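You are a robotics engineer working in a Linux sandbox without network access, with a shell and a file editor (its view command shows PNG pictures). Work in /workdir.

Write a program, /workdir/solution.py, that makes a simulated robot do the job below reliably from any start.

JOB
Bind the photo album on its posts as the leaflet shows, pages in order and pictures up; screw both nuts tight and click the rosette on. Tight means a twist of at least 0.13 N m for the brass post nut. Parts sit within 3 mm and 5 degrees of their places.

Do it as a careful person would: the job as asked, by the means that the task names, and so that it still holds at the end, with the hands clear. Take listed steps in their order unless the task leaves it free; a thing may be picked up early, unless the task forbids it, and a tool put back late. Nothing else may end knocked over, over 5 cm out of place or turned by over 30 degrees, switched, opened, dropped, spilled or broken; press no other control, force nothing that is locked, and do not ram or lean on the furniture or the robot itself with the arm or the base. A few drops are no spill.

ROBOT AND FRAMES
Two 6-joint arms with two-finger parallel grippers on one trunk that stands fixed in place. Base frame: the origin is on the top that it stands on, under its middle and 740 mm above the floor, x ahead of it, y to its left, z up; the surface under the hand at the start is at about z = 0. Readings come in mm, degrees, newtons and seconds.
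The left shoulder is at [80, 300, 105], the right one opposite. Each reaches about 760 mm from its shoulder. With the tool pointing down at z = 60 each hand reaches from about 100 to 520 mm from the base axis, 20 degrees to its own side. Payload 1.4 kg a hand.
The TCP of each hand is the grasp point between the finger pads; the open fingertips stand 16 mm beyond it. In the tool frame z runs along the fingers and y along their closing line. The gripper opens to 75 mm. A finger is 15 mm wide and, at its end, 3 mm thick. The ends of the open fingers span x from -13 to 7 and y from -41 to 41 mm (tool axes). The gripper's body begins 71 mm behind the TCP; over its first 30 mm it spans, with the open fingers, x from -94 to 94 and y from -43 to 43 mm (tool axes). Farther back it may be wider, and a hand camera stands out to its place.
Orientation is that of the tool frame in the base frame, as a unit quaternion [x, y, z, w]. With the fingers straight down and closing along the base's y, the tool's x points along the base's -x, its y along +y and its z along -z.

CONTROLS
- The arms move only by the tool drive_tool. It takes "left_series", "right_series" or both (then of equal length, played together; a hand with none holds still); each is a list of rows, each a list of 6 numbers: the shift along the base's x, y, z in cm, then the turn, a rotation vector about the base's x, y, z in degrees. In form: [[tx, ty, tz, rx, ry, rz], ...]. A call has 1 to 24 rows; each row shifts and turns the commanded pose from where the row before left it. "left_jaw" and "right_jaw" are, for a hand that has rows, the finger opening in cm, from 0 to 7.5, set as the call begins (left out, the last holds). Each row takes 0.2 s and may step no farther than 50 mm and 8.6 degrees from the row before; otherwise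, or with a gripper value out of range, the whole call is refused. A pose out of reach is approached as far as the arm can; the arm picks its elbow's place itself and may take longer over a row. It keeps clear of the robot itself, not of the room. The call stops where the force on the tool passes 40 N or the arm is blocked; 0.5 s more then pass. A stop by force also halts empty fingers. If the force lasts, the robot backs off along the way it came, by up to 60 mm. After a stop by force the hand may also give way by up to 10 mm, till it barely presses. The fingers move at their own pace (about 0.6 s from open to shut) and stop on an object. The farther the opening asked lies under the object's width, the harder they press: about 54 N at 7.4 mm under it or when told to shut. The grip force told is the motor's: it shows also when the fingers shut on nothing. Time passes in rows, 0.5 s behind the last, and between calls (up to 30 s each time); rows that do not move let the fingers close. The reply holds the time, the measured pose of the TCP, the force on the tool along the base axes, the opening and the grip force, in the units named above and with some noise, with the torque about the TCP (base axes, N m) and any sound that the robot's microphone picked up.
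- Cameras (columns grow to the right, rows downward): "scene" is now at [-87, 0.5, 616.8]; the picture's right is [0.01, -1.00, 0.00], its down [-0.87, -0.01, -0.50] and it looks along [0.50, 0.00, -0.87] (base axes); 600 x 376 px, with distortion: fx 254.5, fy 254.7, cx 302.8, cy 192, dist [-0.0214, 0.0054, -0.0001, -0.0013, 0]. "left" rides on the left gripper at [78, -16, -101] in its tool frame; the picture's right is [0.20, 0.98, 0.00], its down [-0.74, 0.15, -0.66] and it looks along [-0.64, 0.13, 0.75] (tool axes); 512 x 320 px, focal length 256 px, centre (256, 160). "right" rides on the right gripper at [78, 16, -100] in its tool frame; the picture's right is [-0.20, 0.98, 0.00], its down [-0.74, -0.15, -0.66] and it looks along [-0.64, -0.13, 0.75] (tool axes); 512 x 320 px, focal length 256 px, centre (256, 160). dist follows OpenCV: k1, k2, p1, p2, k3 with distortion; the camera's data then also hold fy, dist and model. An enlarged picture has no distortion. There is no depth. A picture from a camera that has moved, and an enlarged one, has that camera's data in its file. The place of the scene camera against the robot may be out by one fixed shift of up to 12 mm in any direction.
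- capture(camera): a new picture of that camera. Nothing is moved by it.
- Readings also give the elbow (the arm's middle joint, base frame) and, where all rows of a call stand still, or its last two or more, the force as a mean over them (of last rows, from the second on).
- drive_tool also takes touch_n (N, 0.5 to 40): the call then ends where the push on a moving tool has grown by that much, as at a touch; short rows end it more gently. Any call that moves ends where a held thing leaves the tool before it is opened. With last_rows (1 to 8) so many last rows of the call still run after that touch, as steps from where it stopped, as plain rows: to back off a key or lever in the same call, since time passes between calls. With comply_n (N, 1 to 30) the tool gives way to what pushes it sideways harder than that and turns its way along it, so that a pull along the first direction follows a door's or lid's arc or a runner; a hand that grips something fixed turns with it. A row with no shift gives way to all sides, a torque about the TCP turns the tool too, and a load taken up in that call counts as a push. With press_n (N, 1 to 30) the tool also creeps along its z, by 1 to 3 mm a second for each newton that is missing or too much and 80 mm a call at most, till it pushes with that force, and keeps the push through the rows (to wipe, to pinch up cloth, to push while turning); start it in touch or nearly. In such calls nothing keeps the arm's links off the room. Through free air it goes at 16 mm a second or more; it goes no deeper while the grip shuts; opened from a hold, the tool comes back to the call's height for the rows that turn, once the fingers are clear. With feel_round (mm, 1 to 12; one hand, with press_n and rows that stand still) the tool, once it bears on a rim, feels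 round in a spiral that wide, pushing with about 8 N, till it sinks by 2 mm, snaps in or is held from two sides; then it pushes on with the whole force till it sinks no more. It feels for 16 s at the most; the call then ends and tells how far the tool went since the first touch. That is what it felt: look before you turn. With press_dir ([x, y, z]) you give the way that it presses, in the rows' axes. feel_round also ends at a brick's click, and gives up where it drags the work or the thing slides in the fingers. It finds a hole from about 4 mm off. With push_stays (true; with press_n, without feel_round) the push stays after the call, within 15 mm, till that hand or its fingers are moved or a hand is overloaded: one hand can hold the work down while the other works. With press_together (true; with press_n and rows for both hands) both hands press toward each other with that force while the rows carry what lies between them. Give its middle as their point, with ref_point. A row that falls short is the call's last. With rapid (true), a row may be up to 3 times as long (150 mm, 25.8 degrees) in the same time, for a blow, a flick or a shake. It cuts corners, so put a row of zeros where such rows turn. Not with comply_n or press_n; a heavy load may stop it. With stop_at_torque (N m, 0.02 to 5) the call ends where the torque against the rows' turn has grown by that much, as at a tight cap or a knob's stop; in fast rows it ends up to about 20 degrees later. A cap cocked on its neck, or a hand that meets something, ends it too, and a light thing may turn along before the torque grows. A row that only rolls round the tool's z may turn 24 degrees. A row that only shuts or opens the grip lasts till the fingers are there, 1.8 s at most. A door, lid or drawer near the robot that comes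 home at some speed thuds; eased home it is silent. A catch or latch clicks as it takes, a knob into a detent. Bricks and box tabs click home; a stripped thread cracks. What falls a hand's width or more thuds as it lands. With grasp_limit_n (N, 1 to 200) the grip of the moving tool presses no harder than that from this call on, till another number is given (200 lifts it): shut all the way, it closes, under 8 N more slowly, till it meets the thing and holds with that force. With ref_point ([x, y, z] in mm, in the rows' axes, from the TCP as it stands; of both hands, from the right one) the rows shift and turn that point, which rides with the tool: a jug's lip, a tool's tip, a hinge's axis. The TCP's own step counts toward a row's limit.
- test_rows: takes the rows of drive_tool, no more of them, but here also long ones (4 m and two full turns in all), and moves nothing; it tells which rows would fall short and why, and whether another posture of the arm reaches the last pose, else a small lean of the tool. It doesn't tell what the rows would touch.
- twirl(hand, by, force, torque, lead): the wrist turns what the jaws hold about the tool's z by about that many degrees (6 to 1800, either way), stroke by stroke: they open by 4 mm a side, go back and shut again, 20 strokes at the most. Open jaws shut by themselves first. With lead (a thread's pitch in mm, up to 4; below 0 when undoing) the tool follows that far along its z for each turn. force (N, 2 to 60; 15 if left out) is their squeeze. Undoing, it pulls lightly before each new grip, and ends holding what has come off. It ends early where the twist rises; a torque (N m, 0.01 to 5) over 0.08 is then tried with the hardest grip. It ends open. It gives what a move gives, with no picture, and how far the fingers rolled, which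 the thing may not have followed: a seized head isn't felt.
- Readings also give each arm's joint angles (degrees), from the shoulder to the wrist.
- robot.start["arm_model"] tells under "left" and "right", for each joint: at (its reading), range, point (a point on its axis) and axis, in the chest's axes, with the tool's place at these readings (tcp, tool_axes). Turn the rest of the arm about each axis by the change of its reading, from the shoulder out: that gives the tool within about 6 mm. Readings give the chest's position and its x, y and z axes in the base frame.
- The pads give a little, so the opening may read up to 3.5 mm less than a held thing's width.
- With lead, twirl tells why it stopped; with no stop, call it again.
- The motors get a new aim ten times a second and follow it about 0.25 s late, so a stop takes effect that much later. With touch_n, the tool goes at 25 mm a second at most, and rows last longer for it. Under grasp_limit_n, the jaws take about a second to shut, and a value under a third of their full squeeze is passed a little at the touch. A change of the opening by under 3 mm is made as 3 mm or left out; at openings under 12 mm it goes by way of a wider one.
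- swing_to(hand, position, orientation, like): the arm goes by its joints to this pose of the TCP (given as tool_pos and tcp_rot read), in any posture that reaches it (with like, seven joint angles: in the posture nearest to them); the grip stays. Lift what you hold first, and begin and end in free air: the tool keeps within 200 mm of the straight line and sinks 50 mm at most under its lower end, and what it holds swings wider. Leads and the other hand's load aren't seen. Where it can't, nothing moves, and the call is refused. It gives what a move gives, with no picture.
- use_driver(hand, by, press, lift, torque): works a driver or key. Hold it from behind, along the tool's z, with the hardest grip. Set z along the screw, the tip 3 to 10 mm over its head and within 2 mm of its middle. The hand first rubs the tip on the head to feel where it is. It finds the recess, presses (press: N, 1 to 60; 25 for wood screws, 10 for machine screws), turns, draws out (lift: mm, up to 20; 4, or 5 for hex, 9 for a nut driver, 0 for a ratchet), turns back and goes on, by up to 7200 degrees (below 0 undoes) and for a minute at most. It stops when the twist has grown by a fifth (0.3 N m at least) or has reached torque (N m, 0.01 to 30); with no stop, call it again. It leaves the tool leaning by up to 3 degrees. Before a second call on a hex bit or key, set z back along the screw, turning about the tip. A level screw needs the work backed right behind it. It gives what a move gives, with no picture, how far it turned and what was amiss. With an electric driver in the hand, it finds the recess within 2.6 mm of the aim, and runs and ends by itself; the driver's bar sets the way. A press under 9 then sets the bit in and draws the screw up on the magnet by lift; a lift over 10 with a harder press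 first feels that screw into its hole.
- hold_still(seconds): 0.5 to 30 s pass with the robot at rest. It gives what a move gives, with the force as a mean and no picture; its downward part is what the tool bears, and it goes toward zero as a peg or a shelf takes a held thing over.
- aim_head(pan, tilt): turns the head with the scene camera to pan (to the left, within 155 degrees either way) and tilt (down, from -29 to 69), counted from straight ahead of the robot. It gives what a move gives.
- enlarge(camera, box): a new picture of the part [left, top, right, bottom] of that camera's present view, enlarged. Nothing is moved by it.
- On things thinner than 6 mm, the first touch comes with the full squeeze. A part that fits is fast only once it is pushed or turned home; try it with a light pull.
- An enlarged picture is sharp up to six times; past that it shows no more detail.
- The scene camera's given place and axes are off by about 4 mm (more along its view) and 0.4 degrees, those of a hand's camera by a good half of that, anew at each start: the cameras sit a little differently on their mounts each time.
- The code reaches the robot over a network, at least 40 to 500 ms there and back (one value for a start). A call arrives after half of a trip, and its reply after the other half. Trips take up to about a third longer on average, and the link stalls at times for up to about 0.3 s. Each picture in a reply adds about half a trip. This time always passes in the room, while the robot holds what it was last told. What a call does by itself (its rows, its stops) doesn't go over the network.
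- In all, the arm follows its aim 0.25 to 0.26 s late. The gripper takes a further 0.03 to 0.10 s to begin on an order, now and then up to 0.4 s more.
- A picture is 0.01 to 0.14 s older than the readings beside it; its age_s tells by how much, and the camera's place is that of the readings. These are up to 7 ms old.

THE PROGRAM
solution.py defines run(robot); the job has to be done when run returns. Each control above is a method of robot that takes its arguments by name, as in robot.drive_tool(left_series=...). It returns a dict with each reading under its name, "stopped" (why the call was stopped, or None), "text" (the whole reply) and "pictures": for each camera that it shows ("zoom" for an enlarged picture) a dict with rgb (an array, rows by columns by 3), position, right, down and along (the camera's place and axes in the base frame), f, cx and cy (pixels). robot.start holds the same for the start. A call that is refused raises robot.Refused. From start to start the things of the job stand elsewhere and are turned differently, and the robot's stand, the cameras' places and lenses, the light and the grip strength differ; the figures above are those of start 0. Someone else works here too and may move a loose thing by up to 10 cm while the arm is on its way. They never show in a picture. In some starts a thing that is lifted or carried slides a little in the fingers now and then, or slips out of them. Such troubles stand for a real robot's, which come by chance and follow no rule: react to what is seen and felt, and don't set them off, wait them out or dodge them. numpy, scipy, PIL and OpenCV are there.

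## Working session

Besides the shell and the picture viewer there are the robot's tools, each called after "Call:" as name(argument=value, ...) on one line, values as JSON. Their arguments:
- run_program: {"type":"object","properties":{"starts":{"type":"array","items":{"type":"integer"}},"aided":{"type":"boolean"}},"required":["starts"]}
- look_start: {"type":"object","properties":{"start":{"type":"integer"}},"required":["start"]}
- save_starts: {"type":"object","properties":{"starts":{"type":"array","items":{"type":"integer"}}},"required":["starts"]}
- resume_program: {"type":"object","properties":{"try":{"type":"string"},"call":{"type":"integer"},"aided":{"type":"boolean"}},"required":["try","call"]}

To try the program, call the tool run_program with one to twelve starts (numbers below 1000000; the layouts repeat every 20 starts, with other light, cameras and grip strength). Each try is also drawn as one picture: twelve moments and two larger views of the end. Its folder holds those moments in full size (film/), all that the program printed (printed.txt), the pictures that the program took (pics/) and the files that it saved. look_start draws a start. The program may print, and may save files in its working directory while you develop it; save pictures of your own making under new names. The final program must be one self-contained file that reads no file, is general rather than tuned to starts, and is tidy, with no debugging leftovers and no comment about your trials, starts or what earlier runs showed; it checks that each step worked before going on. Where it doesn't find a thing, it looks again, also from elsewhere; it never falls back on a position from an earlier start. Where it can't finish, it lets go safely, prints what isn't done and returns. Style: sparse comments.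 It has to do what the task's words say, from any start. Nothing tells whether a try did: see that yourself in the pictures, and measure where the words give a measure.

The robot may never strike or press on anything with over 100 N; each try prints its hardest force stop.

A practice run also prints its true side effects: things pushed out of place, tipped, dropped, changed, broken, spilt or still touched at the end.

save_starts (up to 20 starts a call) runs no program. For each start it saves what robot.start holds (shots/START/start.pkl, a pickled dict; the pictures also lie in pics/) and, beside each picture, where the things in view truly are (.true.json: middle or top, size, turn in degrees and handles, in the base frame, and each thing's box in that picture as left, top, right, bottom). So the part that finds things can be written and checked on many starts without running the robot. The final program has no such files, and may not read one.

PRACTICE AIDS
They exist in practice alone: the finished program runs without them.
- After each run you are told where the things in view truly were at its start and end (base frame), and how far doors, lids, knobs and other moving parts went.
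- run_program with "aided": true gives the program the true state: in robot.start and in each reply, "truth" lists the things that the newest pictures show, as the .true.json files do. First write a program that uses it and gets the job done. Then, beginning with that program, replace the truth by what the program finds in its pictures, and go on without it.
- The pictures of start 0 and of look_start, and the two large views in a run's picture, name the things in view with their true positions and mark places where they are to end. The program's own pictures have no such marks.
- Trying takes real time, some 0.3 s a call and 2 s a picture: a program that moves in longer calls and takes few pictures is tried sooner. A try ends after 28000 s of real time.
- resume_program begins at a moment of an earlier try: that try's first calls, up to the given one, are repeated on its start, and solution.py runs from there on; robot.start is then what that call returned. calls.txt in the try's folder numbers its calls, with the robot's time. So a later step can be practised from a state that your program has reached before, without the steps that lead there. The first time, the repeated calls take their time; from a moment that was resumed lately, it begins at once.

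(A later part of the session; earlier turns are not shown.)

Call:
run_program(starts=[224,231,232,234,236,237,238,239,240,244,250,251])

```text
start 224: the program ran to its end; ended at 2087 s after 1125 calls; force stops 0; side effects: none; picture: runs/066_start224/film.png
truly, at the start (base frame, mm): blue album page middle [341.0, 282.0, 23.0], turned -90.0 degrees; brown spacer strip middle [255.0, -108.0, 21.0], turned -90.0 degrees; yellow album page middle [515.0, -108.0, 23.0], turned -90.0 degrees; brown spacer strip middle [305.0, -108.0, 21.0], turned -90.0 degrees; pink album page middle [515.0, 282.0, 23.0], turned -90.0 degrees; brown spacer strip middle [355.0, -108.0, 21.0], turned -90.0 degrees; green album page middle [254.0, 282.0, 23.0], turned -90.0 degrees; brown spacer strip middle [455.0, 87.0, 21.0], turned -90.0 degrees; orange album page middle [428.0, -108.0, 23.0], turned -90.0 degrees; brown spacer strip middle [505.0, 87.0, 21.0], turned -90.0 degrees; teal front cover middle [428.0, 282.0, 24.0], turned -90.0 degrees; brass post nut middle [139.0, -68.0, 7.0], turned -41.0 degrees; brass post nut middle [202.0, -13.0, 16.0], turned 118.0 degrees; red rosette stud middle [195.0, 83.0, 13.0], turned 104.0 degrees; letter e block middle [418.0, -282.0, 21.0], turned -93.0 degrees; heart block middle [344.0, -282.0, 21.0], turned -89.0 degrees
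truly, at the end (base frame, mm): blue album page middle [350.0, 88.0, 17.0], turned -90.0 degrees; yellow album page middle [350.0, 88.0, 24.0], turned -90.0 degrees; pink album page middle [351.0, 88.0, 31.0], turned -90.0 degrees; green album page middle [351.0, 88.0, 38.0], turned -90.0 degrees; brown spacer strip middle [371.0, 87.0, 40.0], turned -90.0 degrees; orange album page middle [351.0, 89.0, 45.0], turned -90.0 degrees; brown spacer strip middle [371.0, 89.0, 47.0], turned -90.0 degrees; teal front cover middle [350.0, 88.0, 54.0], turned -90.0 degrees; brass post nut middle [370.0, 38.0, 61.0], turned -10.0 degrees; brass post nut middle [370.0, 138.0, 61.0], turned -66.0 degrees; red rosette stud middle [342.0, 88.0, 60.0], turned -135.0 degrees; red ribbon spool middle [254.0, 439.0, 32.0], turned 0.0 degrees; letter o block middle [270.0, -357.0, 21.0], turned -96.0 degrees; letter t block middle [344.0, -357.0, 21.0], turned -87.0 degrees; letter k block middle [270.0, -282.0, 21.0], turned -85.0 degrees; pink ribbon spool middle [254.0, 495.0, 32.0], turned 0.0 degrees
 20.5]
[1118 2072s 2868r]    slid [-0.43  0.83  0.02]
[1118 2072s 2868r] depth [-0.19  0.   -5.85] (48, 0.63) [48, 48, 48, 48] []
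The album is bound.
 real 2875s

start 231: the program ran to its end; ended at 1200 s after 927 calls; force stops 0; side effects: none; picture: runs/066_start231/film.png
truly, at the start (base frame, mm): blue album page middle [341.0, 282.0, 23.0], turned -90.0 degrees; brown spacer strip middle [255.0, -108.0, 21.0], turned -90.0 degrees; yellow album page middle [515.0, -108.0, 23.0], turned -90.0 degrees; brown spacer strip middle [305.0, -108.0, 21.0], turned -90.0 degrees; pink album page middle [515.0, 282.0, 23.0], turned -90.0 degrees; brown spacer strip middle [355.0, -108.0, 21.0], turned -90.0 degrees; green album page middle [254.0, 282.0, 23.0], turned -90.0 degrees; brown spacer strip middle [455.0, 87.0, 21.0], turned -90.0 degrees; orange album page middle [428.0, -108.0, 23.0], turned -90.0 degrees; brown spacer strip middle [505.0, 87.0, 21.0], turned -90.0 degrees; teal front cover middle [428.0, 282.0, 24.0], turned -90.0 degrees; brass post nut middle [187.0, -126.0, 10.0], turned 91.0 degrees; brass post nut middle [277.0, 97.0, 16.0], turned -40.0 degrees; red rosette stud middle [410.0, 146.0, 15.0], turned -8.0 degrees; letter e block middle [418.0, -282.0, 21.0], turned -93.0 degrees; heart block middle [344.0, -282.0, 21.0], turned -89.0 degrees
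truly, at the end (base frame, mm): blue album page middle [350.0, 88.0, 17.0], turned -90.0 degrees; yellow album page middle [351.0, 88.0, 24.0], turned -90.0 degrees; pink album page middle [350.0, 88.0, 31.0], turned -90.0 degrees; green album page middle [350.0, 88.0, 38.0], turned -90.0 degrees; brown spacer strip middle [370.0, 88.0, 40.0], turned -90.0 degrees; orange album page middle [350.0, 88.0, 45.0], turned -90.0 degrees; brown spacer strip middle [370.0, 88.0, 47.0], turned -90.0 degrees; teal front cover middle [350.0, 88.0, 54.0], turned -90.0 degrees; brass post nut middle [371.0, 138.0, 61.0], turned -130.0 degrees; brass post nut middle [370.0, 38.0, 61.0], turned -52.0 degrees; red rosette stud middle [343.0, 88.0, 60.0], turned 160.0 degrees; letter o block middle [270.0, -357.0, 21.0], turned -96.0 degrees; red ribbon spool middle [254.0, 439.0, 32.0], turned 0.0 degrees; letter t block middle [344.0, -357.0, 21.0], turned -87.0 degrees; letter k block middle [270.0, -282.0, 21.0], turned -85.0 degrees; pink ribbon spool middle [254.0, 495.0, 32.0], turned 0.0 degrees
 -4.  17.2]
[920 1186s 2028r]    slid [0.15 1.94 0.02]
[920 1186s 2028r] depth [-0.16  0.01 -6.07] (50, 0.65) [50, 49, 49, 49] []
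The album is bound.
 real 2036s

start 232: the program ran to its end; ended at 1222 s after 1002 calls; force stops 0; side effects: none; picture: runs/066_start232/film.png
truly, at the start (base frame, mm): blue album page middle [341.0, 282.0, 23.0], turned -90.0 degrees; brown spacer strip middle [255.0, -108.0, 21.0], turned -90.0 degrees; yellow album page middle [515.0, -108.0, 23.0], turned -90.0 degrees; brown spacer strip middle [305.0, -108.0, 21.0], turned -90.0 degrees; pink album page middle [515.0, 282.0, 23.0], turned -90.0 degrees; brown spacer strip middle [355.0, -108.0, 21.0], turned -90.0 degrees; green album page middle [254.0, 282.0, 23.0], turned -90.0 degrees; brown spacer strip middle [455.0, 87.0, 21.0], turned -90.0 degrees; orange album page middle [428.0, -108.0, 23.0], turned -90.0 degrees; brown spacer strip middle [505.0, 87.0, 21.0], turned -90.0 degrees; teal front cover middle [428.0, 282.0, 24.0], turned -90.0 degrees; brass post nut middle [206.0, -13.0, 16.0], turned 26.0 degrees; brass post nut middle [204.0, -148.0, 16.0], turned -167.0 degrees; red rosette stud middle [192.0, 183.0, 12.0], turned -130.0 degrees; letter e block middle [418.0, -282.0, 21.0], turned -93.0 degrees; heart block middle [344.0, -282.0, 21.0], turned -89.0 degrees
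truly, at the end (base frame, mm): blue album page middle [350.0, 88.0, 17.0], turned -90.0 degrees; yellow album page middle [350.0, 87.0, 24.0], turned -91.0 degrees; pink album page middle [350.0, 88.0, 31.0], turned -90.0 degrees; green album page middle [350.0, 88.0, 38.0], turned -90.0 degrees; brown spacer strip middle [370.0, 88.0, 40.0], turned -90.0 degrees; orange album page middle [350.0, 88.0, 45.0], turned -90.0 degrees; brown spacer strip middle [370.0, 88.0, 47.0], turned -90.0 degrees; teal front cover middle [350.0, 88.0, 54.0], turned -90.0 degrees; brass post nut middle [370.0, 38.0, 61.0], turned -169.0 degrees; brass post nut middle [370.0, 138.0, 61.0], turned -143.0 degrees; red rosette stud middle [342.0, 88.0, 60.0], turned 101.0 degrees; letter o block middle [270.0, -357.0, 21.0], turned -96.0 degrees; red ribbon spool middle [254.0, 439.0, 32.0], turned 0.0 degrees; letter t block middle [344.0, -357.0, 21.0], turned -87.0 degrees; letter k block middle [270.0, -282.0, 21.0], turned -85.0 degrees; pink ribbon spool middle [254.0, 495.0, 32.0], turned 0.0 degrees
.8 13.1]
[995 1208s 2133r]    slid [-0.36  0.25  0.01]
[995 1208s 2133r] depth [-0.09 -0.02 -5.75] (48, 0.63) [48, 48, 48, 48] []
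The album is bound.
 real 2141s

start 234: the program ran to its end; ended at 1348 s after 988 calls; force stops 0; side effects: none; picture: runs/066_start234/film.png
truly, at the start (base frame, mm): blue album page middle [341.0, 332.0, 23.0], turned -90.0 degrees; brown spacer strip middle [255.0, -58.0, 21.0], turned -90.0 degrees; yellow album page middle [515.0, -58.0, 23.0], turned -90.0 degrees; brown spacer strip middle [305.0, -58.0, 21.0], turned -90.0 degrees; pink album page middle [515.0, 332.0, 23.0], turned -90.0 degrees; brown spacer strip middle [355.0, -58.0, 21.0], turned -90.0 degrees; green album page middle [254.0, 332.0, 23.0], turned -90.0 degrees; brown spacer strip middle [455.0, 137.0, 21.0], turned -90.0 degrees; orange album page middle [428.0, -58.0, 23.0], turned -90.0 degrees; brown spacer strip middle [505.0, 137.0, 21.0], turned -90.0 degrees; teal front cover middle [428.0, 332.0, 24.0], turned -90.0 degrees; brass post nut middle [168.0, 292.0, 7.0], turned 41.0 degrees; brass post nut middle [250.0, 234.0, 16.0], turned -1.0 degrees; red rosette stud middle [115.0, 108.0, 6.0], turned 70.0 degrees; letter w block middle [418.0, -307.0, 21.0], turned -91.0 degrees; letter t block middle [344.0, -307.0, 21.0], turned -87.0 degrees
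truly, at the end (base frame, mm): blue album page middle [350.0, 138.0, 17.0], turned -90.0 degrees; brown spacer strip middle [370.0, 138.0, 19.0], turned -90.0 degrees; yellow album page middle [350.0, 138.0, 24.0], turned -90.0 degrees; brown spacer strip middle [370.0, 137.0, 26.0], turned -90.0 degrees; pink album page middle [351.0, 138.0, 31.0], turned -90.0 degrees; brown spacer strip middle [369.0, 138.0, 33.0], turned -90.0 degrees; green album page middle [350.0, 138.0, 38.0], turned -90.0 degrees; brown spacer strip middle [370.0, 138.0, 40.0], turned -90.0 degrees; orange album page middle [350.0, 138.0, 45.0], turned -90.0 degrees; brown spacer strip middle [370.0, 138.0, 47.0], turned -90.0 degrees; teal front cover middle [350.0, 138.0, 54.0], turned -90.0 degrees; brass post nut middle [370.0, 188.0, 61.0], turned 16.0 degrees; brass post nut middle [370.0, 88.0, 61.0], turned -160.0 degrees; red rosette stud middle [342.0, 138.0, 60.0], turned 101.0 degrees; letter o block middle [270.0, -307.0, 21.0], turned -96.0 degrees; letter t block middle [344.0, -307.0, 21.0], turned -87.0 degrees
 -0.4 13.6]
[981 1333s 2275r]    slid [0.55 0.54 0.02]
[981 1333s 2276r] depth [-0.22  0.03 -5.79] (47, 0.62) [47, 47, 47, 47] []
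The album is bound.
 real 2282s

start 236: the program ran to its end; ended at 1153 s after 881 calls; force stops 0; side effects: none; picture: runs/066_start236/film.png
truly, at the start (base frame, mm): blue album page middle [341.0, 282.0, 23.0], turned -90.0 degrees; brown spacer strip middle [255.0, -108.0, 21.0], turned -90.0 degrees; yellow album page middle [515.0, -108.0, 23.0], turned -90.0 degrees; brown spacer strip middle [305.0, -108.0, 21.0], turned -90.0 degrees; pink album page middle [515.0, 282.0, 23.0], turned -90.0 degrees; brown spacer strip middle [355.0, -108.0, 21.0], turned -90.0 degrees; green album page middle [254.0, 282.0, 23.0], turned -90.0 degrees; brown spacer strip middle [455.0, 87.0, 21.0], turned -90.0 degrees; orange album page middle [428.0, -108.0, 23.0], turned -90.0 degrees; brown spacer strip middle [505.0, 87.0, 21.0], turned -90.0 degrees; teal front cover middle [428.0, 282.0, 24.0], turned -90.0 degrees; brass post nut middle [405.0, 99.0, 16.0], turned 71.0 degrees; brass post nut middle [201.0, 14.0, 16.0], turned 161.0 degrees; red rosette stud middle [82.0, 62.0, 6.0], turned -62.0 degrees; letter e block middle [418.0, -282.0, 21.0], turned -93.0 degrees; heart block middle [344.0, -282.0, 21.0], turned -89.0 degrees
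truly, at the end (base frame, mm): blue album page middle [350.0, 87.0, 17.0], turned -91.0 degrees; yellow album page middle [351.0, 88.0, 24.0], turned -91.0 degrees; pink album page middle [351.0, 88.0, 31.0], turned -91.0 degrees; green album page middle [350.0, 88.0, 38.0], turned -90.0 degrees; brown spacer strip middle [370.0, 87.0, 40.0], turned -90.0 degrees; orange album page middle [351.0, 89.0, 45.0], turned -90.0 degrees; brown spacer strip middle [370.0, 88.0, 47.0], turned -90.0 degrees; teal front cover middle [350.0, 88.0, 54.0], turned -90.0 degrees; brass post nut middle [371.0, 138.0, 61.0], turned -118.0 degrees; brass post nut middle [370.0, 38.0, 61.0], turned 169.0 degrees; red rosette stud middle [342.0, 88.0, 60.0], turned -104.0 degrees; letter o block middle [270.0, -357.0, 21.0], turned -96.0 degrees; red ribbon spool middle [254.0, 439.0, 32.0], turned 0.0 degrees; letter t block middle [344.0, -357.0, 21.0], turned -87.0 degrees; letter k block middle [270.0, -282.0, 21.0], turned -85.0 degrees; pink ribbon spool middle [254.0, 495.0, 32.0], turned 0.0 degrees
.5 17.9]
[874 1138s 2118r]    slid [-0.54 -0.37  0.01]
[874 1138s 2118r] depth [-0.17  0.01 -5.79] (49, 0.64) [49, 49, 49, 49] []
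The album is bound.
 real 2126s

start 237: the program ran to its end; ended at 1545 s after 979 calls; force stops 0; side effects: none; picture: runs/066_start237/film.png
truly, at the start (base frame, mm): blue album page middle [341.0, 282.0, 23.0], turned -90.0 degrees; brown spacer strip middle [255.0, -108.0, 21.0], turned -90.0 degrees; yellow album page middle [515.0, -108.0, 23.0], turned -90.0 degrees; brown spacer strip middle [305.0, -108.0, 21.0], turned -90.0 degrees; pink album page middle [515.0, 282.0, 23.0], turned -90.0 degrees; brown spacer strip middle [355.0, -108.0, 21.0], turned -90.0 degrees; green album page middle [254.0, 282.0, 23.0], turned -90.0 degrees; brown spacer strip middle [455.0, 87.0, 21.0], turned -90.0 degrees; orange album page middle [428.0, -108.0, 23.0], turned -90.0 degrees; brown spacer strip middle [505.0, 87.0, 21.0], turned -90.0 degrees; teal front cover middle [428.0, 282.0, 24.0], turned -90.0 degrees; brass post nut middle [187.0, -99.0, 10.0], turned -88.0 degrees; brass post nut middle [406.0, 128.0, 16.0], turned 126.0 degrees; red rosette stud middle [144.0, 162.0, 6.0], turned 116.0 degrees; letter e block middle [418.0, -282.0, 21.0], turned -93.0 degrees; heart block middle [344.0, -282.0, 21.0], turned -89.0 degrees
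truly, at the end (base frame, mm): blue album page middle [351.0, 88.0, 17.0], turned -90.0 degrees; yellow album page middle [351.0, 88.0, 24.0], turned -90.0 degrees; pink album page middle [351.0, 88.0, 31.0], turned -90.0 degrees; green album page middle [351.0, 89.0, 38.0], turned -90.0 degrees; brown spacer strip middle [371.0, 88.0, 40.0], turned -90.0 degrees; orange album page middle [350.0, 88.0, 45.0], turned -90.0 degrees; brown spacer strip middle [370.0, 88.0, 47.0], turned -90.0 degrees; teal front cover middle [350.0, 88.0, 54.0], turned -90.0 degrees; brass post nut middle [370.0, 38.0, 61.0], turned 29.0 degrees; brass post nut middle [371.0, 138.0, 61.0], turned -57.0 degrees; red rosette stud middle [342.0, 88.0, 60.0], turned 166.0 degrees; letter o block middle [270.0, -357.0, 21.0], turned -96.0 degrees; red ribbon spool middle [254.0, 439.0, 32.0], turned 0.0 degrees; letter t block middle [344.0, -357.0, 21.0], turned -87.0 degrees; letter k block middle [270.0, -282.0, 21.0], turned -85.0 degrees; yellow ribbon spool middle [171.0, 439.0, 32.0], turned 0.0 degrees
.3 15.3]
[972 1528s 2578r]    slid [-0.42  0.19  0.01]
[972 1528s 2578r] depth [-0.15  0.02 -5.72] (48, 0.62) [48, 48, 48, 48] []
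The album is bound.
 real 2585s

start 238: the program ran to its end; ended at 1474 s after 1032 calls; force stops 0; side effects: none; picture: runs/066_start238/film.png
truly, at the start (base frame, mm): blue album page middle [341.0, 382.0, 23.0], turned -90.0 degrees; brown spacer strip middle [255.0, -8.0, 21.0], turned -90.0 degrees; yellow album page middle [515.0, -8.0, 23.0], turned -90.0 degrees; brown spacer strip middle [305.0, -8.0, 21.0], turned -90.0 degrees; pink album page middle [515.0, 382.0, 23.0], turned -90.0 degrees; brown spacer strip middle [355.0, -8.0, 21.0], turned -90.0 degrees; green album page middle [254.0, 382.0, 23.0], turned -90.0 degrees; brown spacer strip middle [455.0, 187.0, 21.0], turned -90.0 degrees; orange album page middle [428.0, -8.0, 23.0], turned -90.0 degrees; brown spacer strip middle [505.0, 187.0, 21.0], turned -90.0 degrees; teal front cover middle [428.0, 382.0, 24.0], turned -90.0 degrees; brass post nut middle [150.0, 266.0, 7.0], turned -58.0 degrees; brass post nut middle [156.0, -12.0, 7.0], turned 51.0 degrees; letter w block middle [418.0, -257.0, 21.0], turned -91.0 degrees; letter t block middle [344.0, -257.0, 21.0], turned -87.0 degrees; letter n block middle [492.0, -257.0, 21.0], turned -95.0 degrees
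truly, at the end (base frame, mm): blue album page middle [350.0, 187.0, 17.0], turned -91.0 degrees; yellow album page middle [351.0, 188.0, 24.0], turned -91.0 degrees; pink album page middle [350.0, 188.0, 31.0], turned -91.0 degrees; green album page middle [350.0, 188.0, 38.0], turned -91.0 degrees; brown spacer strip middle [370.0, 188.0, 40.0], turned -90.0 degrees; orange album page middle [351.0, 188.0, 45.0], turned -91.0 degrees; brown spacer strip middle [370.0, 188.0, 47.0], turned -91.0 degrees; teal front cover middle [351.0, 188.0, 54.0], turned -91.0 degrees; brass post nut middle [371.0, 238.0, 61.0], turned 132.0 degrees; brass post nut middle [370.0, 138.0, 61.0], turned -138.0 degrees; red rosette stud middle [343.0, 188.0, 60.0], turned -135.0 degrees; iron chase middle [350.0, -417.0, 17.0], turned -90.0 degrees; letter o block middle [270.0, -257.0, 21.0], turned -96.0 degrees; green project board middle [380.0, -417.0, 9.0], turned -90.0 degrees; letter t block middle [344.0, -257.0, 21.0], turned -87.0 degrees; red ribbon spool middle [254.0, 539.0, 32.0], turned 0.0 degrees
 17.1]
[1024 1456s 2084r]    slid [-0.6   0.26  0.01]
[1024 1456s 2084r] depth [-0.22  0.02 -5.78] (48, 0.63) [48, 48, 48, 48] []
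The album is bound.
 real 2092s

start 239: the program ran to its end; ended at 1170 s after 867 calls; force stops 0; side effects: none; picture: runs/066_start239/film.png
truly, at the start (base frame, mm): blue album page middle [291.0, 332.0, 23.0], turned -90.0 degrees; brown spacer strip middle [205.0, -58.0, 21.0], turned -90.0 degrees; yellow album page middle [465.0, -58.0, 23.0], turned -90.0 degrees; brown spacer strip middle [255.0, -58.0, 21.0], turned -90.0 degrees; pink album page middle [465.0, 332.0, 23.0], turned -90.0 degrees; brown spacer strip middle [305.0, -58.0, 21.0], turned -90.0 degrees; green album page middle [204.0, 332.0, 23.0], turned -90.0 degrees; brown spacer strip middle [405.0, 137.0, 21.0], turned -90.0 degrees; orange album page middle [378.0, -58.0, 23.0], turned -90.0 degrees; brown spacer strip middle [455.0, 137.0, 21.0], turned -90.0 degrees; teal front cover middle [378.0, 332.0, 24.0], turned -90.0 degrees; brass post nut middle [244.0, 171.0, 16.0], turned -116.0 degrees; brass post nut middle [490.0, 120.0, 16.0], turned 123.0 degrees; red rosette stud middle [158.0, -92.0, 15.0], turned -63.0 degrees; letter w block middle [368.0, -307.0, 21.0], turned -91.0 degrees; letter n block middle [442.0, -307.0, 21.0], turned -95.0 degrees
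truly, at the end (base frame, mm): blue album page middle [301.0, 138.0, 17.0], turned -90.0 degrees; yellow album page middle [301.0, 138.0, 24.0], turned -91.0 degrees; pink album page middle [300.0, 137.0, 31.0], turned -91.0 degrees; green album page middle [301.0, 138.0, 38.0], turned -91.0 degrees; brown spacer strip middle [320.0, 138.0, 40.0], turned -91.0 degrees; orange album page middle [301.0, 138.0, 45.0], turned -90.0 degrees; brown spacer strip middle [321.0, 138.0, 47.0], turned -90.0 degrees; teal front cover middle [301.0, 138.0, 54.0], turned -90.0 degrees; brass post nut middle [320.0, 88.0, 61.0], turned -119.0 degrees; brass post nut middle [321.0, 188.0, 61.0], turned 91.0 degrees; red rosette stud middle [293.0, 138.0, 60.0], turned 162.0 degrees; letter t block middle [294.0, -307.0, 21.0], turned -87.0 degrees; letter o block middle [220.0, -307.0, 21.0], turned -96.0 degrees; iron chase middle [300.0, -467.0, 17.0], turned -90.0 degrees; letter w block middle [368.0, -307.0, 21.0], turned -91.0 degrees; red ribbon spool middle [204.0, 489.0, 32.0], turned 0.0 degrees
.1 15.6]
[860 1155s 1774r]    slid [-0.45  0.18  0.01]
[860 1155s 1775r] depth [-0.09 -0.01 -5.77] (49, 0.64) [49, 49, 49, 49] []
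The album is bound.
 real 1783s

start 240: the program ran to its end; ended at 1320 s after 1018 calls; force stops 0; side effects: none; picture: runs/066_start240/film.png
truly, at the start (base frame, mm): blue album page middle [341.0, 282.0, 23.0], turned -90.0 degrees; brown spacer strip middle [255.0, -108.0, 21.0], turned -90.0 degrees; yellow album page middle [515.0, -108.0, 23.0], turned -90.0 degrees; brown spacer strip middle [305.0, -108.0, 21.0], turned -90.0 degrees; pink album page middle [515.0, 282.0, 23.0], turned -90.0 degrees; brown spacer strip middle [355.0, -108.0, 21.0], turned -90.0 degrees; green album page middle [254.0, 282.0, 23.0], turned -90.0 degrees; brown spacer strip middle [455.0, 87.0, 21.0], turned -90.0 degrees; orange album page middle [428.0, -108.0, 23.0], turned -90.0 degrees; brown spacer strip middle [505.0, 87.0, 21.0], turned -90.0 degrees; teal front cover middle [428.0, 282.0, 24.0], turned -90.0 degrees; brass post nut middle [187.0, 244.0, 10.0], turned -90.0 degrees; brass post nut middle [143.0, 143.0, 7.0], turned 139.0 degrees; red rosette stud middle [239.0, 66.0, 15.0], turned -153.0 degrees; letter e block middle [418.0, -282.0, 21.0], turned -93.0 degrees; heart block middle [344.0, -282.0, 21.0], turned -89.0 degrees
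truly, at the end (base frame, mm): blue album page middle [350.0, 88.0, 17.0], turned -90.0 degrees; yellow album page middle [350.0, 88.0, 24.0], turned -90.0 degrees; pink album page middle [350.0, 88.0, 31.0], turned -90.0 degrees; green album page middle [350.0, 88.0, 38.0], turned -90.0 degrees; brown spacer strip middle [370.0, 88.0, 40.0], turned -90.0 degrees; orange album page middle [349.0, 88.0, 45.0], turned -90.0 degrees; brown spacer strip middle [369.0, 88.0, 47.0], turned -90.0 degrees; teal front cover middle [350.0, 89.0, 54.0], turned -90.0 degrees; brass post nut middle [370.0, 138.0, 61.0], turned -130.0 degrees; brass post nut middle [370.0, 38.0, 61.0], turned 33.0 degrees; red rosette stud middle [342.0, 89.0, 60.0], turned 74.0 degrees; letter o block middle [270.0, -357.0, 21.0], turned -96.0 degrees; red ribbon spool middle [254.0, 439.0, 32.0], turned 0.0 degrees; letter t block middle [344.0, -357.0, 21.0], turned -87.0 degrees; letter k block middle [270.0, -282.0, 21.0], turned -85.0 degrees; pink ribbon spool middle [254.0, 495.0, 32.0], turned 0.0 degrees
 17. ]
[1011 1305s 2041r]    slid [-0.23  0.69  0.02]
[1011 1305s 2041r] depth [-0.17  0.01 -5.84] (48, 0.63) [48, 48, 48, 48] []
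The album is bound.
 real 2049s

start 244: the program ran to its end; ended at 1437 s after 1005 calls; force stops 0; side effects: none; picture: runs/066_start244/film.png
truly, at the start (base frame, mm): blue album page middle [341.0, 282.0, 23.0], turned -90.0 degrees; brown spacer strip middle [255.0, -108.0, 21.0], turned -90.0 degrees; yellow album page middle [515.0, -108.0, 23.0], turned -90.0 degrees; brown spacer strip middle [305.0, -108.0, 21.0], turned -90.0 degrees; pink album page middle [515.0, 282.0, 23.0], turned -90.0 degrees; brown spacer strip middle [355.0, -108.0, 21.0], turned -90.0 degrees; green album page middle [254.0, 282.0, 23.0], turned -90.0 degrees; brown spacer strip middle [455.0, 87.0, 21.0], turned -90.0 degrees; orange album page middle [428.0, -108.0, 23.0], turned -90.0 degrees; brown spacer strip middle [505.0, 87.0, 21.0], turned -90.0 degrees; teal front cover middle [428.0, 282.0, 24.0], turned -90.0 degrees; brass post nut middle [139.0, -68.0, 7.0], turned -41.0 degrees; brass post nut middle [202.0, -13.0, 16.0], turned 118.0 degrees; red rosette stud middle [195.0, 83.0, 13.0], turned 104.0 degrees; letter e block middle [418.0, -282.0, 21.0], turned -93.0 degrees; heart block middle [344.0, -282.0, 21.0], turned -89.0 degrees
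truly, at the end (base frame, mm): blue album page middle [351.0, 88.0, 17.0], turned -91.0 degrees; yellow album page middle [350.0, 88.0, 24.0], turned -90.0 degrees; pink album page middle [351.0, 88.0, 31.0], turned -90.0 degrees; green album page middle [351.0, 88.0, 38.0], turned -90.0 degrees; brown spacer strip middle [371.0, 88.0, 40.0], turned -90.0 degrees; orange album page middle [351.0, 88.0, 45.0], turned -90.0 degrees; brown spacer strip middle [371.0, 88.0, 47.0], turned -90.0 degrees; teal front cover middle [350.0, 87.0, 54.0], turned -90.0 degrees; brass post nut middle [370.0, 38.0, 61.0], turned -17.0 degrees; brass post nut middle [371.0, 138.0, 61.0], turned 129.0 degrees; red rosette stud middle [342.0, 87.0, 60.0], turned 161.0 degrees; letter o block middle [270.0, -357.0, 21.0], turned -96.0 degrees; red ribbon spool middle [254.0, 439.0, 32.0], turned 0.0 degrees; letter t block middle [344.0, -357.0, 21.0], turned -87.0 degrees; letter k block middle [270.0, -282.0, 21.0], turned -85.0 degrees; pink ribbon spool middle [254.0, 495.0, 32.0], turned 0.0 degrees
.1 16. ]
[998 1422s 2306r]    slid [-0.4   1.12  0.02]
[998 1422s 2306r] depth [-0.14  0.   -5.84] (49, 0.63) [49, 49, 49, 49] []
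The album is bound.
 real 2314s

start 250: the program ran to its end; ended at 1261 s after 973 calls; force stops 0; side effects: none; picture: runs/066_start250/film.png
truly, at the start (base frame, mm): blue album page middle [341.0, 482.0, 23.0], turned -90.0 degrees; brown spacer strip middle [255.0, 92.0, 21.0], turned -90.0 degrees; yellow album page middle [515.0, 92.0, 23.0], turned -90.0 degrees; brown spacer strip middle [305.0, 92.0, 21.0], turned -90.0 degrees; pink album page middle [515.0, 482.0, 23.0], turned -90.0 degrees; brown spacer strip middle [355.0, 92.0, 21.0], turned -90.0 degrees; green album page middle [254.0, 482.0, 23.0], turned -90.0 degrees; brown spacer strip middle [455.0, 287.0, 21.0], turned -90.0 degrees; orange album page middle [428.0, 92.0, 23.0], turned -90.0 degrees; brown spacer strip middle [505.0, 287.0, 21.0], turned -90.0 degrees; teal front cover middle [428.0, 482.0, 24.0], turned -90.0 degrees; brass post nut middle [74.0, 446.0, 7.0], turned -21.0 degrees; brass post nut middle [298.0, 345.0, 16.0], turned -178.0 degrees; red rosette stud middle [291.0, 289.0, 15.0], turned 30.0 degrees; iron chase middle [350.0, -317.0, 17.0], turned -90.0 degrees; green project board middle [380.0, -317.0, 9.0], turned -90.0 degrees
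truly, at the end (base frame, mm): blue album page middle [350.0, 287.0, 17.0], turned -91.0 degrees; yellow album page middle [350.0, 288.0, 24.0], turned -91.0 degrees; pink album page middle [350.0, 288.0, 31.0], turned -91.0 degrees; green album page middle [351.0, 288.0, 38.0], turned -91.0 degrees; brown spacer strip middle [371.0, 288.0, 40.0], turned -91.0 degrees; orange album page middle [350.0, 289.0, 45.0], turned -90.0 degrees; brown spacer strip middle [371.0, 288.0, 47.0], turned -91.0 degrees; teal front cover middle [350.0, 288.0, 54.0], turned -90.0 degrees; brass post nut middle [371.0, 338.0, 61.0], turned 71.0 degrees; brass post nut middle [370.0, 238.0, 61.0], turned 11.0 degrees; red rosette stud middle [342.0, 288.0, 60.0], turned -78.0 degrees; iron chase middle [350.0, -317.0, 17.0], turned -90.0 degrees; teal back cover middle [350.0, 288.0, 37.0], turned -90.0 degrees; green project board middle [380.0, -317.0, 9.0], turned -90.0 degrees; grey project board middle [380.0, 287.0, 10.0], turned -90.0 degrees; wooden spacing bar middle [485.0, -317.0, 23.0], turned -90.0 degrees
.1 14.2]
[965 1246s 2482r]    slid [-0.49 -0.85 -0.01]
[965 1246s 2482r] depth [-0.15  0.   -5.65] (48, 0.63) [48, 48, 48, 48] []
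The album is bound.
 real 2489s

start 251: the program ran to its end; ended at 1643 s after 1012 calls; force stops 0; side effects: none; picture: runs/066_start251/film.png
truly, at the start (base frame, mm): blue album page middle [341.0, 282.0, 23.0], turned -90.0 degrees; brown spacer strip middle [255.0, -108.0, 21.0], turned -90.0 degrees; yellow album page middle [515.0, -108.0, 23.0], turned -90.0 degrees; brown spacer strip middle [305.0, -108.0, 21.0], turned -90.0 degrees; pink album page middle [515.0, 282.0, 23.0], turned -90.0 degrees; brown spacer strip middle [355.0, -108.0, 21.0], turned -90.0 degrees; green album page middle [254.0, 282.0, 23.0], turned -90.0 degrees; brown spacer strip middle [455.0, 87.0, 21.0], turned -90.0 degrees; orange album page middle [428.0, -108.0, 23.0], turned -90.0 degrees; brown spacer strip middle [505.0, 87.0, 21.0], turned -90.0 degrees; teal front cover middle [428.0, 282.0, 24.0], turned -90.0 degrees; brass post nut middle [187.0, -126.0, 10.0], turned 91.0 degrees; brass post nut middle [277.0, 97.0, 16.0], turned -40.0 degrees; red rosette stud middle [410.0, 146.0, 15.0], turned -8.0 degrees; letter e block middle [418.0, -282.0, 21.0], turned -93.0 degrees; heart block middle [344.0, -282.0, 21.0], turned -89.0 degrees
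truly, at the end (base frame, mm): blue album page middle [349.0, 88.0, 17.0], turned -90.0 degrees; yellow album page middle [350.0, 88.0, 24.0], turned -90.0 degrees; pink album page middle [350.0, 89.0, 31.0], turned -90.0 degrees; green album page middle [349.0, 88.0, 38.0], turned -90.0 degrees; brown spacer strip middle [369.0, 88.0, 40.0], turned -90.0 degrees; orange album page middle [349.0, 88.0, 45.0], turned -90.0 degrees; brown spacer strip middle [369.0, 87.0, 47.0], turned -90.0 degrees; teal front cover middle [350.0, 89.0, 54.0], turned -90.0 degrees; brass post nut middle [370.0, 138.0, 61.0], turned 51.0 degrees; brass post nut middle [370.0, 38.0, 61.0], turned -42.0 degrees; red rosette stud middle [342.0, 89.0, 60.0], turned -134.0 degrees; letter o block middle [270.0, -357.0, 21.0], turned -96.0 degrees; red ribbon spool middle [254.0, 439.0, 32.0], turned 0.0 degrees; letter t block middle [344.0, -357.0, 21.0], turned -87.0 degrees; letter k block middle [270.0, -282.0, 21.0], turned -85.0 degrees; pink ribbon spool middle [254.0, 495.0, 32.0], turned 0.0 degrees
 14.1]
[1005 1626s 2490r]    slid [-1.13  0.54  0.01]
[1005 1626s 2490r] depth [-0.08 -0.02 -5.7 ] (48, 0.64) [48, 48, 48, 48] []
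The album is bound.
 real 2498s
```

```bash
cd /workdir; cp -r src /tmp/src_bak13; python3 /tmp/puton.py 066 | cut -c1-330; grep -E "^Trouble|^While|reply (left|right) stopped" runs/066_*/log.txt | cut -c1-160 | sed 's/runs.066_start//; s/.log.txt//'; grep -E "thud|crack" runs/066_*/log.txt | cut -c1-150; for f in runs/066_*/log.txt; do echo -n "$(grep -c ' plan ' $f) "; done
```

```text
nut 25 lengths [ 0  0  0  0  5 13  1  3  1  2]
other 13 lengths [0 2 0 0 1 6 2 1 0 0 1]
caught 11 mean [-0.38  0.45] r [0.34 0.6  0.83 1.49 2.46]
went 23 after mean [ 0.08  0.05 -3.23] sd [0.33 0.36 0.89]
final [ 0.29  0.31 -6.  ] [0.45 0.66 0.59]
066_start224 934 (-1.6,2.2,3.8) (-1.2,-0.6,1.4) (-0.5,-1.3,1.8) (0.6,-1.4,2.7) (-0.4,-0.8,1.7) (-0.6,-0.5,-0.5) (0.6,0.2,-3.4) (1.1,0.7,-6.6) slid -0.2
066_start231 603 (-3.0,1.0,0.3) (1.1,-1.1,3.9) (0.6,-0.6,3.1) (-0.9,1.3,0.3) (-0.6,1.2,-0.5) (1.6,0.7,-0.6) (0.6,-0.2,-1.7) (0.3,-0.5,-5.7) slid -0.2
066_start251 852 (-2.2,-0.4,1.6) (-1.0,-1.2,2.5) (0.5,-1.1,2.1) (-0.0,-0.6,1.7) (-1.1,0.3,-1.2) (-0.8,0.5,-1.3) (1.8,1.2,-5.1) slid 0.2
066_start232 822 (-1.4,0.9,2.2) (-0.7,0.4,1.2) (0.5,-0.5,2.5) (0.3,0.4,-1.1) (0.6,0.9,-4.4) (0.7,0.9,-6.1) slid 0.1
224:Trouble with the first nut: the nut was not got into the fingers.
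224:[727 1406s 1832r]    reply left stopped in row 4 (left hand): the held thing left the tool; the commanded pose is now the measured one
224:Trouble with the first nut: the nut part slipped out of the fingers.
232:[618 612s 871r]    reply left stopped in row 4 (left hand): the held thing left the tool; the commanded pose is now the measured one {
232:Trouble with the cover part: the cover part slipped out of the fingers.
237:Trouble with the rosette: the rosette is askew in the fingers.
237:Trouble with the rosette: the rosette is askew in the fingers.
240:[721 878s 1379r]    reply left stopped in row 5 (left hand): the force on the tool changed by as much as was asked; the commanded pose
240:[739 910s 1405r]    reply left stopped in row 4 (left hand): the held thing left the tool; the commanded pose is now the measured one 
240:Trouble with the second nut: the nut part slipped out of the fingers.
240:[812 1003s 1503r]    reply left stopped in row 6 (left hand): the force on the tool changed by as much as was asked; the commanded pos
240:[945 1236s 1946r]    reply left stopped in row 4 (left hand): the held thing left the tool; the commanded pose is now the measured one
240:Trouble with the rosette: the rosette part slipped out of the fingers.
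250:[916 1192s 2417r]    reply left stopped in row 6 (left hand): the force on the tool changed by as much as was asked; the commanded pos
251:Trouble with the spacer part: the spacer part is not seen in the fingers.
48 5 5 9 3 6 4 5 29 7 5 4 
```

```bash
cd /workdir; awk '/SAVED/{n++} {print}' runs/066_start224/log.txt | grep -E " plan | round |gripped (nut|ros)|holds|Trouble|at grip|set down" | sed -n '/ plan /,$p' | cut -c1-190 | head -70
```

```text
[584 669s 890r] plan nut [205.68  -2.92  18.5 ] [-0. -0.  1.] left ((195, 0, 0), 0, 0, None, np.True_) 7 True
[586 673s 897r]    round nut [202.54  -4.88  11.02] [0.2  0.14 0.97] (52, 0.57) 175.81
[588 673s 905r] plan nut [202.54  -4.88  11.02] [0.2  0.14 0.97] left ((36.0, 0, 0), 4.98, 0, np.int64(-14), np.True_) 7 (array([231.31,   2.34,  33.16]), 240.0)
[591 689s 919r]    round nut [207.56  -2.16  16.86] [-0. -0.  1.] (61, 0.65) 165.67
[592 689s 933r] plan nut [207.56  -2.16  16.86] [-0. -0.  1.] left ((195, 0, 0), 0, 0, None, np.True_) 7 True
[595 712s 949r]    round nut [203.21  -4.44  15.49] [0.22 0.1  0.97] (42, 0.47) 167.56
[597 712s 959r] plan nut [203.21  -4.44  15.49] [0.22 0.1  0.97] left ((24.01, 0, 0), 0.51, 0, np.int64(-14), np.True_) 7 (array([230.77,   1.4 ,  28.82]), 240.0)
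[600 734s 979r]    round nut [206.28  -2.84  18.24] [ 0. -0.  1.] (60, 0.65) 159.23
[601 734s 995r] plan nut [206.28  -2.84  18.24] [ 0. -0.  1.] left ((195, 0, 0), 0, 0, None, np.True_) 7 True
[604 763s 1022r]    round nut [202.23  -5.31  12.08] [0.2  0.14 0.97] (46, 0.52) 175.83
[606 763s 1036r] plan nut [202.23  -5.31  12.08] [0.2  0.14 0.97] left ((36.0, 0, 0), 3.92, 0, np.int64(-14), np.True_) 7 (array([231.19,   2.12,  32.13]), 240.0)
[609 793s 1056r]    round nut [207.12  -2.4   17.1 ] [-0. -0.  1.] (60, 0.65) 162.41
[610 793s 1071r] plan nut [207.12  -2.4   17.1 ] [-0. -0.  1.] left ((195, 0, 0), 0, 0, None, np.True_) 7 True
[613 822s 1090r]    round nut [201.78  -5.72  11.43] [0.2  0.14 0.97] (45, 0.51) 176.07
[615 822s 1101r] plan nut [201.78  -5.72  11.43] [0.2  0.14 0.97] left ((36.0, 0, 0), 4.57, 0, np.int64(-14), np.True_) 7 (array([231.26,   2.25,  32.76]), 240.0)
[618 848s 1120r]    round nut [206.37  -2.67  17.92] [-0. -0.  1.] (61, 0.66) 163.14
[619 848s 1132r] plan nut [206.37  -2.67  17.92] [-0. -0.  1.] left ((195, 0, 0), 0, 0, None, np.True_) 7 True
[622 876s 1153r]    round nut [202.24  -4.86  13.09] [0.22 0.1  0.97] (44, 0.49) 172.7
[624 876s 1165r] plan nut [202.24  -4.86  13.09] [0.22 0.1  0.97] left ((24.0, 0, 0), 2.91, 0, np.int64(-14), np.True_) 7 (array([231.06,   1.91,  31.15]), 240.0)
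[627 902s 1186r]    round nut [207.19  -2.32  14.45] [ 0.24  0.24 -0.94] (23, 0.32) 170.38
[629 902s 1197r] plan nut [207.19  -2.32  14.45] [ 0.24  0.24 -0.94] left ((45.0, 22, 0), 0.49, 0, np.int64(-48), np.False_) 7 (array([234.36, 158.11,  25.91]), 240.0)
[631 924s 1217r]    round nut [206.07  -2.44  16.78] [-0. -0.  1.] (62, 0.68) 141.74
[632 924s 1234r] plan nut [206.07  -2.44  16.78] [-0. -0.  1.] left ((195, 0, 0), 0, 0, None, np.True_) 7 True
[635 957s 1257r]    round nut [202.85  -4.85  13.98] [0.22 0.1  0.97] (48, 0.53) 166.59
[637 957s 1269r] plan nut [202.85  -4.85  13.98] [0.22 0.1  0.97] left ((24.0, 0, 0), 2.02, 0, np.int64(-14), np.True_) 7 (array([230.96,   1.72,  30.29]), 240.0)
[640 986s 1295r]    round nut [206.42  -2.62  17.33] [ 0. -0.  1.] (59, 0.64) 160.42
[641 986s 1312r] plan nut [206.42  -2.62  17.33] [ 0. -0.  1.] left ((195, 0, 0), 0, 0, None, np.True_) 7 True
[644 1019s 1337r]    round nut [202.6   -4.62  13.98] [0.22 0.1  0.97] (46, 0.51) 166.42
Trouble with the first nut: the nut was not got into the fingers.
    raise Trouble(f'the {kind} was not got into the fingers')
<run_path>.Trouble: the nut was not got into the fingers
[650 1049s 1356r] plan nut [202.6   -4.62  13.98] [0.22 0.1  0.97] left ((24.0, 0, 0), 2.02, 0, np.int64(-14), np.True_) 7 (array([230.96,   1.72,  30.28]), 240.0)
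[652 1056s 1375r]    round nut [206.38  -2.65  14.4 ] [ 0.27  0.22 -0.94] (22, 0.32) 169.74
[653 1056s 1386r] plan nut [206.38  -2.65  14.4 ] [ 0.27  0.22 -0.94] left ((39.0, 12, 0), 0.56, 0, np.int64(-50), np.False_) 7 True
[654 1056s 1386r] plan nut [206.38  -2.65  14.4 ] [ 0.27  0.22 -0.94] left ((219.0, -30, 0), 0.75, 0, np.int64(36), np.False_) 7 True
[655 1056s 1387r] plan nut [206.38  -2.65  14.4 ] [ 0.27  0.22 -0.94] left ((219.0, -22, 0), 0.72, 0, np.int64(36), np.False_) 7 True
[658 1082s 1391r] plan nut [206.38  -2.65  14.4 ] [ 0.27  0.22 -0.94] right ((39.0, 12, 0), 0.56, 0, np.int64(-50), np.False_) 7 True
[660 1082s 1392r] plan nut [206.38  -2.65  14.4 ] [ 0.27  0.22 -0.94] left ((39.0, 0, 0), 0.57, 0, np.int64(12), np.False_) 7 (array([262.9 , 147.  ,  28.09]), 240.0)
[662 1087s 1411r]    round nut [205.82  -2.89  17.6 ] [-0. -0.  1.] (59, 0.63) 160.03
[663 1087s 1427r] plan nut [205.82  -2.89  17.6 ] [-0. -0.  1.] left ((195, 0, 0), 0, 0, None, np.True_) 7 True
[666 1116s 1448r]    round nut [202.03  -5.3   12.77] [0.22 0.1  0.97] (47, 0.53) 175.81
[668 1116s 1461r] plan nut [202.03  -5.3   12.77] [0.22 0.1  0.97] left ((24.0, 0, 0), 3.23, 0, np.int64(-14), np.True_) 7 (array([231.1 ,   1.97,  31.46]), 240.0)
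[671 1145s 1493r]    round nut [207.03  -2.72  15.13] [ 0.24  0.24 -0.94] (24, 0.34) 168.31
[673 1145s 1508r] plan nut [207.03  -2.72  15.13] [ 0.24  0.24 -0.94] left ((45.0, 22, 0), 0, 0, np.int64(-48), np.False_) 7 (array([234.14, 157.73,  25.7 ]), 240.0)
[675 1171s 1530r]    round nut [206.5   -2.02  14.8 ] [-0. -0.  1.] (63, 0.7) 145.25
[676 1171s 1547r] plan nut [206.5   -2.02  14.8 ] [-0. -0.  1.] left ((195, 0, 0), 1.2, 0, None, np.True_) 7 True
[679 1203s 1572r]    round nut [202.94  -4.33  14.08] [0.23 0.07 0.97] (47, 0.51) 166.31
[681 1203s 1586r] plan nut [202.94  -4.33  14.08] [0.23 0.07 0.97] left ((198.0, 0, 0), 1.92, 0, np.int64(14), np.True_) 7 (array([262.75,  96.56,  30.91]), 240.0)
[683 1227s 1609r]    round nut [204.94  -3.76  15.22] [-0.  0. -1.] (39, 0.53) 174.3
[684 1227s 1627r] plan nut [204.94  -3.76  15.22] [-0.  0. -1.] left ((285, -48, 0), 0, 0, np.int64(36), np.False_) 7 True
[685 1227s 1628r] plan nut [204.94  -3.76  15.22] [-0.  0. -1.] left ((270, -48, 0), 0, 0, np.int64(36), np.False_) 7 True
[686 1227s 1628r] plan nut [204.94  -3.76  15.22] [-0.  0. -1.] left ((300, -48, 0), 0, 0, np.int64(36), np.False_) 7 True
[687 1227s 1628r] plan nut [204.94  -3.76  15.22] [-0.  0. -1.] left ((255, -48, 0), 0, 0, np.int64(36), np.False_) 7 True
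[688 1227s 1629r] plan nut [204.94  -3.76  15.22] [-0.  0. -1.] left ((315, -48, 0), 0, 0, np.int64(36), np.False_) 7 True
[695 1264s 1634r] plan nut [204.94  -3.76  15.22] [-0.  0. -1.] right ((15, -48, 0), 0, 0, np.int64(36), np.False_) 7 True
[696 1264s 1634r] plan nut [204.94  -3.76  15.22] [-0.  0. -1.] right ((30, -48, 0), 0, 0, np.int64(36), np.False_) 7 True
[697 1264s 1635r] plan nut [204.94  -3.76  15.22] [-0.  0. -1.] right ((45, -48, 0), 0, 0, np.int64(36), np.False_) 7 True
[698 1264s 1635r] plan nut [204.94  -3.76  15.22] [-0.  0. -1.] right ((60, -48, 0), 0, 0, np.int64(36), np.False_) 7 True
[699 1264s 1635r] plan nut [204.94  -3.76  15.22] [-0.  0. -1.] right ((135, -48, 0), 0, 0, np.int64(36), np.False_) 7 True
[700 1264s 1636r] plan nut [204.94  -3.76  15.22] [-0.  0. -1.] right ((75, -48, 0), 0, 0, np.int64(36), np.False_) 7 True
[701 1264s 1636r] plan nut [204.94  -3.76  15.22] [-0.  0. -1.] right ((90, -48, 0), 0, 0, np.int64(36), np.False_) 7 True
[702 1264s 1637r] plan nut [204.94  -3.76  15.22] [-0.  0. -1.] right ((165, 30, 0), 0, 0, np.int64(-50), np.False_) 7 True
[704 1264s 1639r] plan nut [204.94  -3.76  15.22] [-0.  0. -1.] left ((180, 30, 0), 0, 0, np.int64(-50), np.False_) 7 (array([263.33, 212.81,  26.11]), 270.0)
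[707 1275s 1666r]    round nut [205.63  -3.87  19.08] [0.21 0.12 0.97] (57, 0.54) 133.46
[709 1275s 1680r] plan nut [205.63  -3.87  19.08] [0.21 0.12 0.97] left ((30.0, 0, 0), 0, 0, np.int64(-14), np.True_) 7 (array([230.71,   1.3 ,  28.33]), 240.0)
[712 1303s 1707r]    round nut [205.2   -3.87  20.69] [0.22 0.11 0.97] (46, 0.49) 152.27
[714 1324s 1742r]    round nut [204.57  -2.96  18.38] [0. 0. 1.] (56, 0.64) 152.75
[716 1346s 1762r] plan nut [204.57  -2.96  18.38] [0. 0. 1.] left ((195, 0, 0), 0, 0, None, np.True_) 7 True
[719 1360s 1782r]    round nut [205.55  -3.29  18.08] [ 0. -0.  1.] (62, 0.65) 169.33
[721 1377s 1811r]    round nut [206.49  -2.28  18.55] [0. 0. 1.] (59, 0.64) 174.34
```

```bash
cd /workdir; grep -n -E "plan ros|round ros|gripped ros|holds|^Trouble|set down|track.*in hand" runs/066_start237/log.txt | sed -n '/plan ros/,$p' | cut -c1-250; echo; grep -B7 "^Trouble" runs/066_start251/log.txt | cut -c1-220
```

```text
661:[861 1354s 2405r] plan rosette [151.09 163.87   6.  ] [-0. -0.  1.] left ((-33.57, 0, 0), 0, 0, None, np.True_) 7 True
664:[863 1358s 2407r]    round rosette [151.22 162.92   6.38] [0. 0. 1.] (48, 0.75) 288.79
667:[865 1361s 2409r]    round rosette [151.22 162.92   6.38] [0. 0. 1.] (0, 0.0) -319.22
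670:[870 1368s 2414r]    round rosette [132.6   95.04   9.61] [-0.  0.  1.] (37, 0.66) 273.11
671:[871 1368s 2419r] plan rosette [133.87  95.51   6.  ] [-0.  0.  1.] left ((-153.57, 0, 0), 0, 0, None, np.True_) 7 True
674:[874 1381s 2423r]    round rosette [133.27  93.56   4.89] [-0. -0.  1.] (46, 0.73) 285.98
677:[876 1384s 2425r]    round rosette [131.98  94.     4.52] [ 0. -0.  1.] (30, 0.53) 264.16
679:[881 1393s 2430r] gripped rosette 26.9 [-0.4 -3.2  5.3]
680:[884 1397s 2433r] holds 26.9 [-2.84  1.63 16.3 ] [-1.   -2.31  0.2  -0.12  0.86 -0.11] (19, 0.43)
685:[895 1410s 2447r]    track [ 0.1  -1.6  -1.98 -0.03  0.01 -0.  ] (21, 0.41) (11, 0.16) in hand [-4.35  2.15 18.28] miss [ 0.2  -1.63 13.84] lean 1.28 [-2.8  2.3 -2.3]
686:Trouble with the rosette: the rosette is askew in the fingers.
707:[909 1431s 2466r]    track [ 0.08 -1.59 -2.02 -0.03  0.01 -0.01] (20, 0.42) (7, 0.1) in hand [-4.34  2.12 18.32] miss [ 1.18 -3.31 13.85] lean 1.22 [-3.2  3.2 -1.3]
708:Trouble with the rosette: the rosette is askew in the fingers.
724:[917 1448s 2479r] set down [ 0.43  0.38 -1.28  0.06 -0.23 -0.26] [-1.8  0.3  3.5]
728:[925 1461s 2487r]    round rosette [133.2   94.88   9.43] [-0.  0.  1.] (35, 0.62) 272.44
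729:[926 1461s 2491r] plan rosette [134.41  95.32   6.  ] [-0.  0.  1.] left ((-153.57, 0, 0), 0, 0, None, np.True_) 7 True
732:[929 1473s 2495r]    round rosette [133.94  93.25   5.31] [-0. -0.  1.] (48, 0.77) 285.03
735:[931 1476s 2497r]    round rosette [133.7   94.26   5.49] [ 0. -0.  1.] (28, 0.49) 260.47
737:[938 1488s 2503r] gripped rosette 26.9 [-0.7 -0.4  0.2]
738:[941 1492s 2506r] holds 26.9 [-2.58  0.87 13.91] [-0.83 -1.38  1.52 -0.53  1.32  0.27] (23, 0.53)
743:[952 1505s 2519r]    track [ 0.03  1.39  1.36 -0.01 -0.04  0.  ] (41, 0.95) (25, 0.48) in hand [-1.24  0.52 12.55] miss [ 2.42  1.56 19.76] lean 1.29 [-3.4  2.8 -1.6]
746:[955 1508s 2522r]    track [ 0.13 -0.12 -0.07 -0.01 -0.02  0.01] (38, 0.97) (27, 0.59) in hand [-1.32  0.68 12.61] miss [1.73 1.29 3.25] lean 1.28 [0.4 1.  0.7]
749:[958 1511s 2525r]    track [ 0.23  0.05  0.08 -0.   -0.03  0.  ] (34, 0.87) (26, 0.6) in hand [-1.21  0.88 12.54] miss [ 0.45  1.37 -0.16] lean 1.28 [ 2.8 -1.9  0. ]
752:[961 1514s 2532r]    track [-0.09  0.04 -0.09 -0.   -0.02  0.  ] (34, 0.92) (27, 0.59) in hand [-1.2   0.79 12.63] miss [-0.03  0.39 -2.54] lean 1.33 [ 1.3 -0.8  1.2]
755:[964 1516s 2541r]    track [ 0.07 -0.07 -0.13  0.01 -0.01  0.01] (32, 0.84) (29, 0.64) in hand [-1.25  0.87 12.76] miss [ 0.49  0.51 -4.86] lean 1.23 [ 1.5 -1.9  5.1]

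[589 848s 1107r]    track [ 1.1   0.74  0.06 -2.94 -0.17 -0.08] [(85, 0.52), (106, 0.84)] sd [0.17 0.15 0.17 0.13 0.82 0.15]
[589 848s 1107r] miss [  0.75  -0.43 -11.92   1.36  -0.6  -17.64] 3.32 [ 1.7 -0.4  2.5] sent -16.0 floor -16.0 
[592 851s 1116r]    track [-0.14  0.13  0.43 -0.86 -0.22  0.04] [(82, 0.5), (106, 0.82)] sd [0.16 0.15 0.17 0.13 0.85 0.14]
[592 851s 1116r] miss [  0.77  -0.52 -12.06   0.91  -0.57 -15.05] 1.83 [-2.8  2.9  2. ] sent -56.0 floor -16.0 
[595 858s 1141r]    track [-0.4  -0.09 -0.62  0.13 -0.91  0.57] [(17, 0.1), (128, 0.92)] sd [0.14 0.16 0.17 0.13 0.89 0.11]
[598 861s 1154r]    track [-0.55 -0.08 -0.65  0.11 -0.97  0.59] [(19, 0.11), (128, 0.91)] sd [0.13 0.16 0.16 0.12 0.88 0.11]
[601 864s 1164r]    track [-0.55 -0.19 -0.67  0.1  -0.96  0.61] [(20, 0.11), (128, 0.9)] sd [0.13 0.17 0.15 0.12 0.87 0.11]
Trouble with the spacer part: the spacer part is not seen in the fingers.
```

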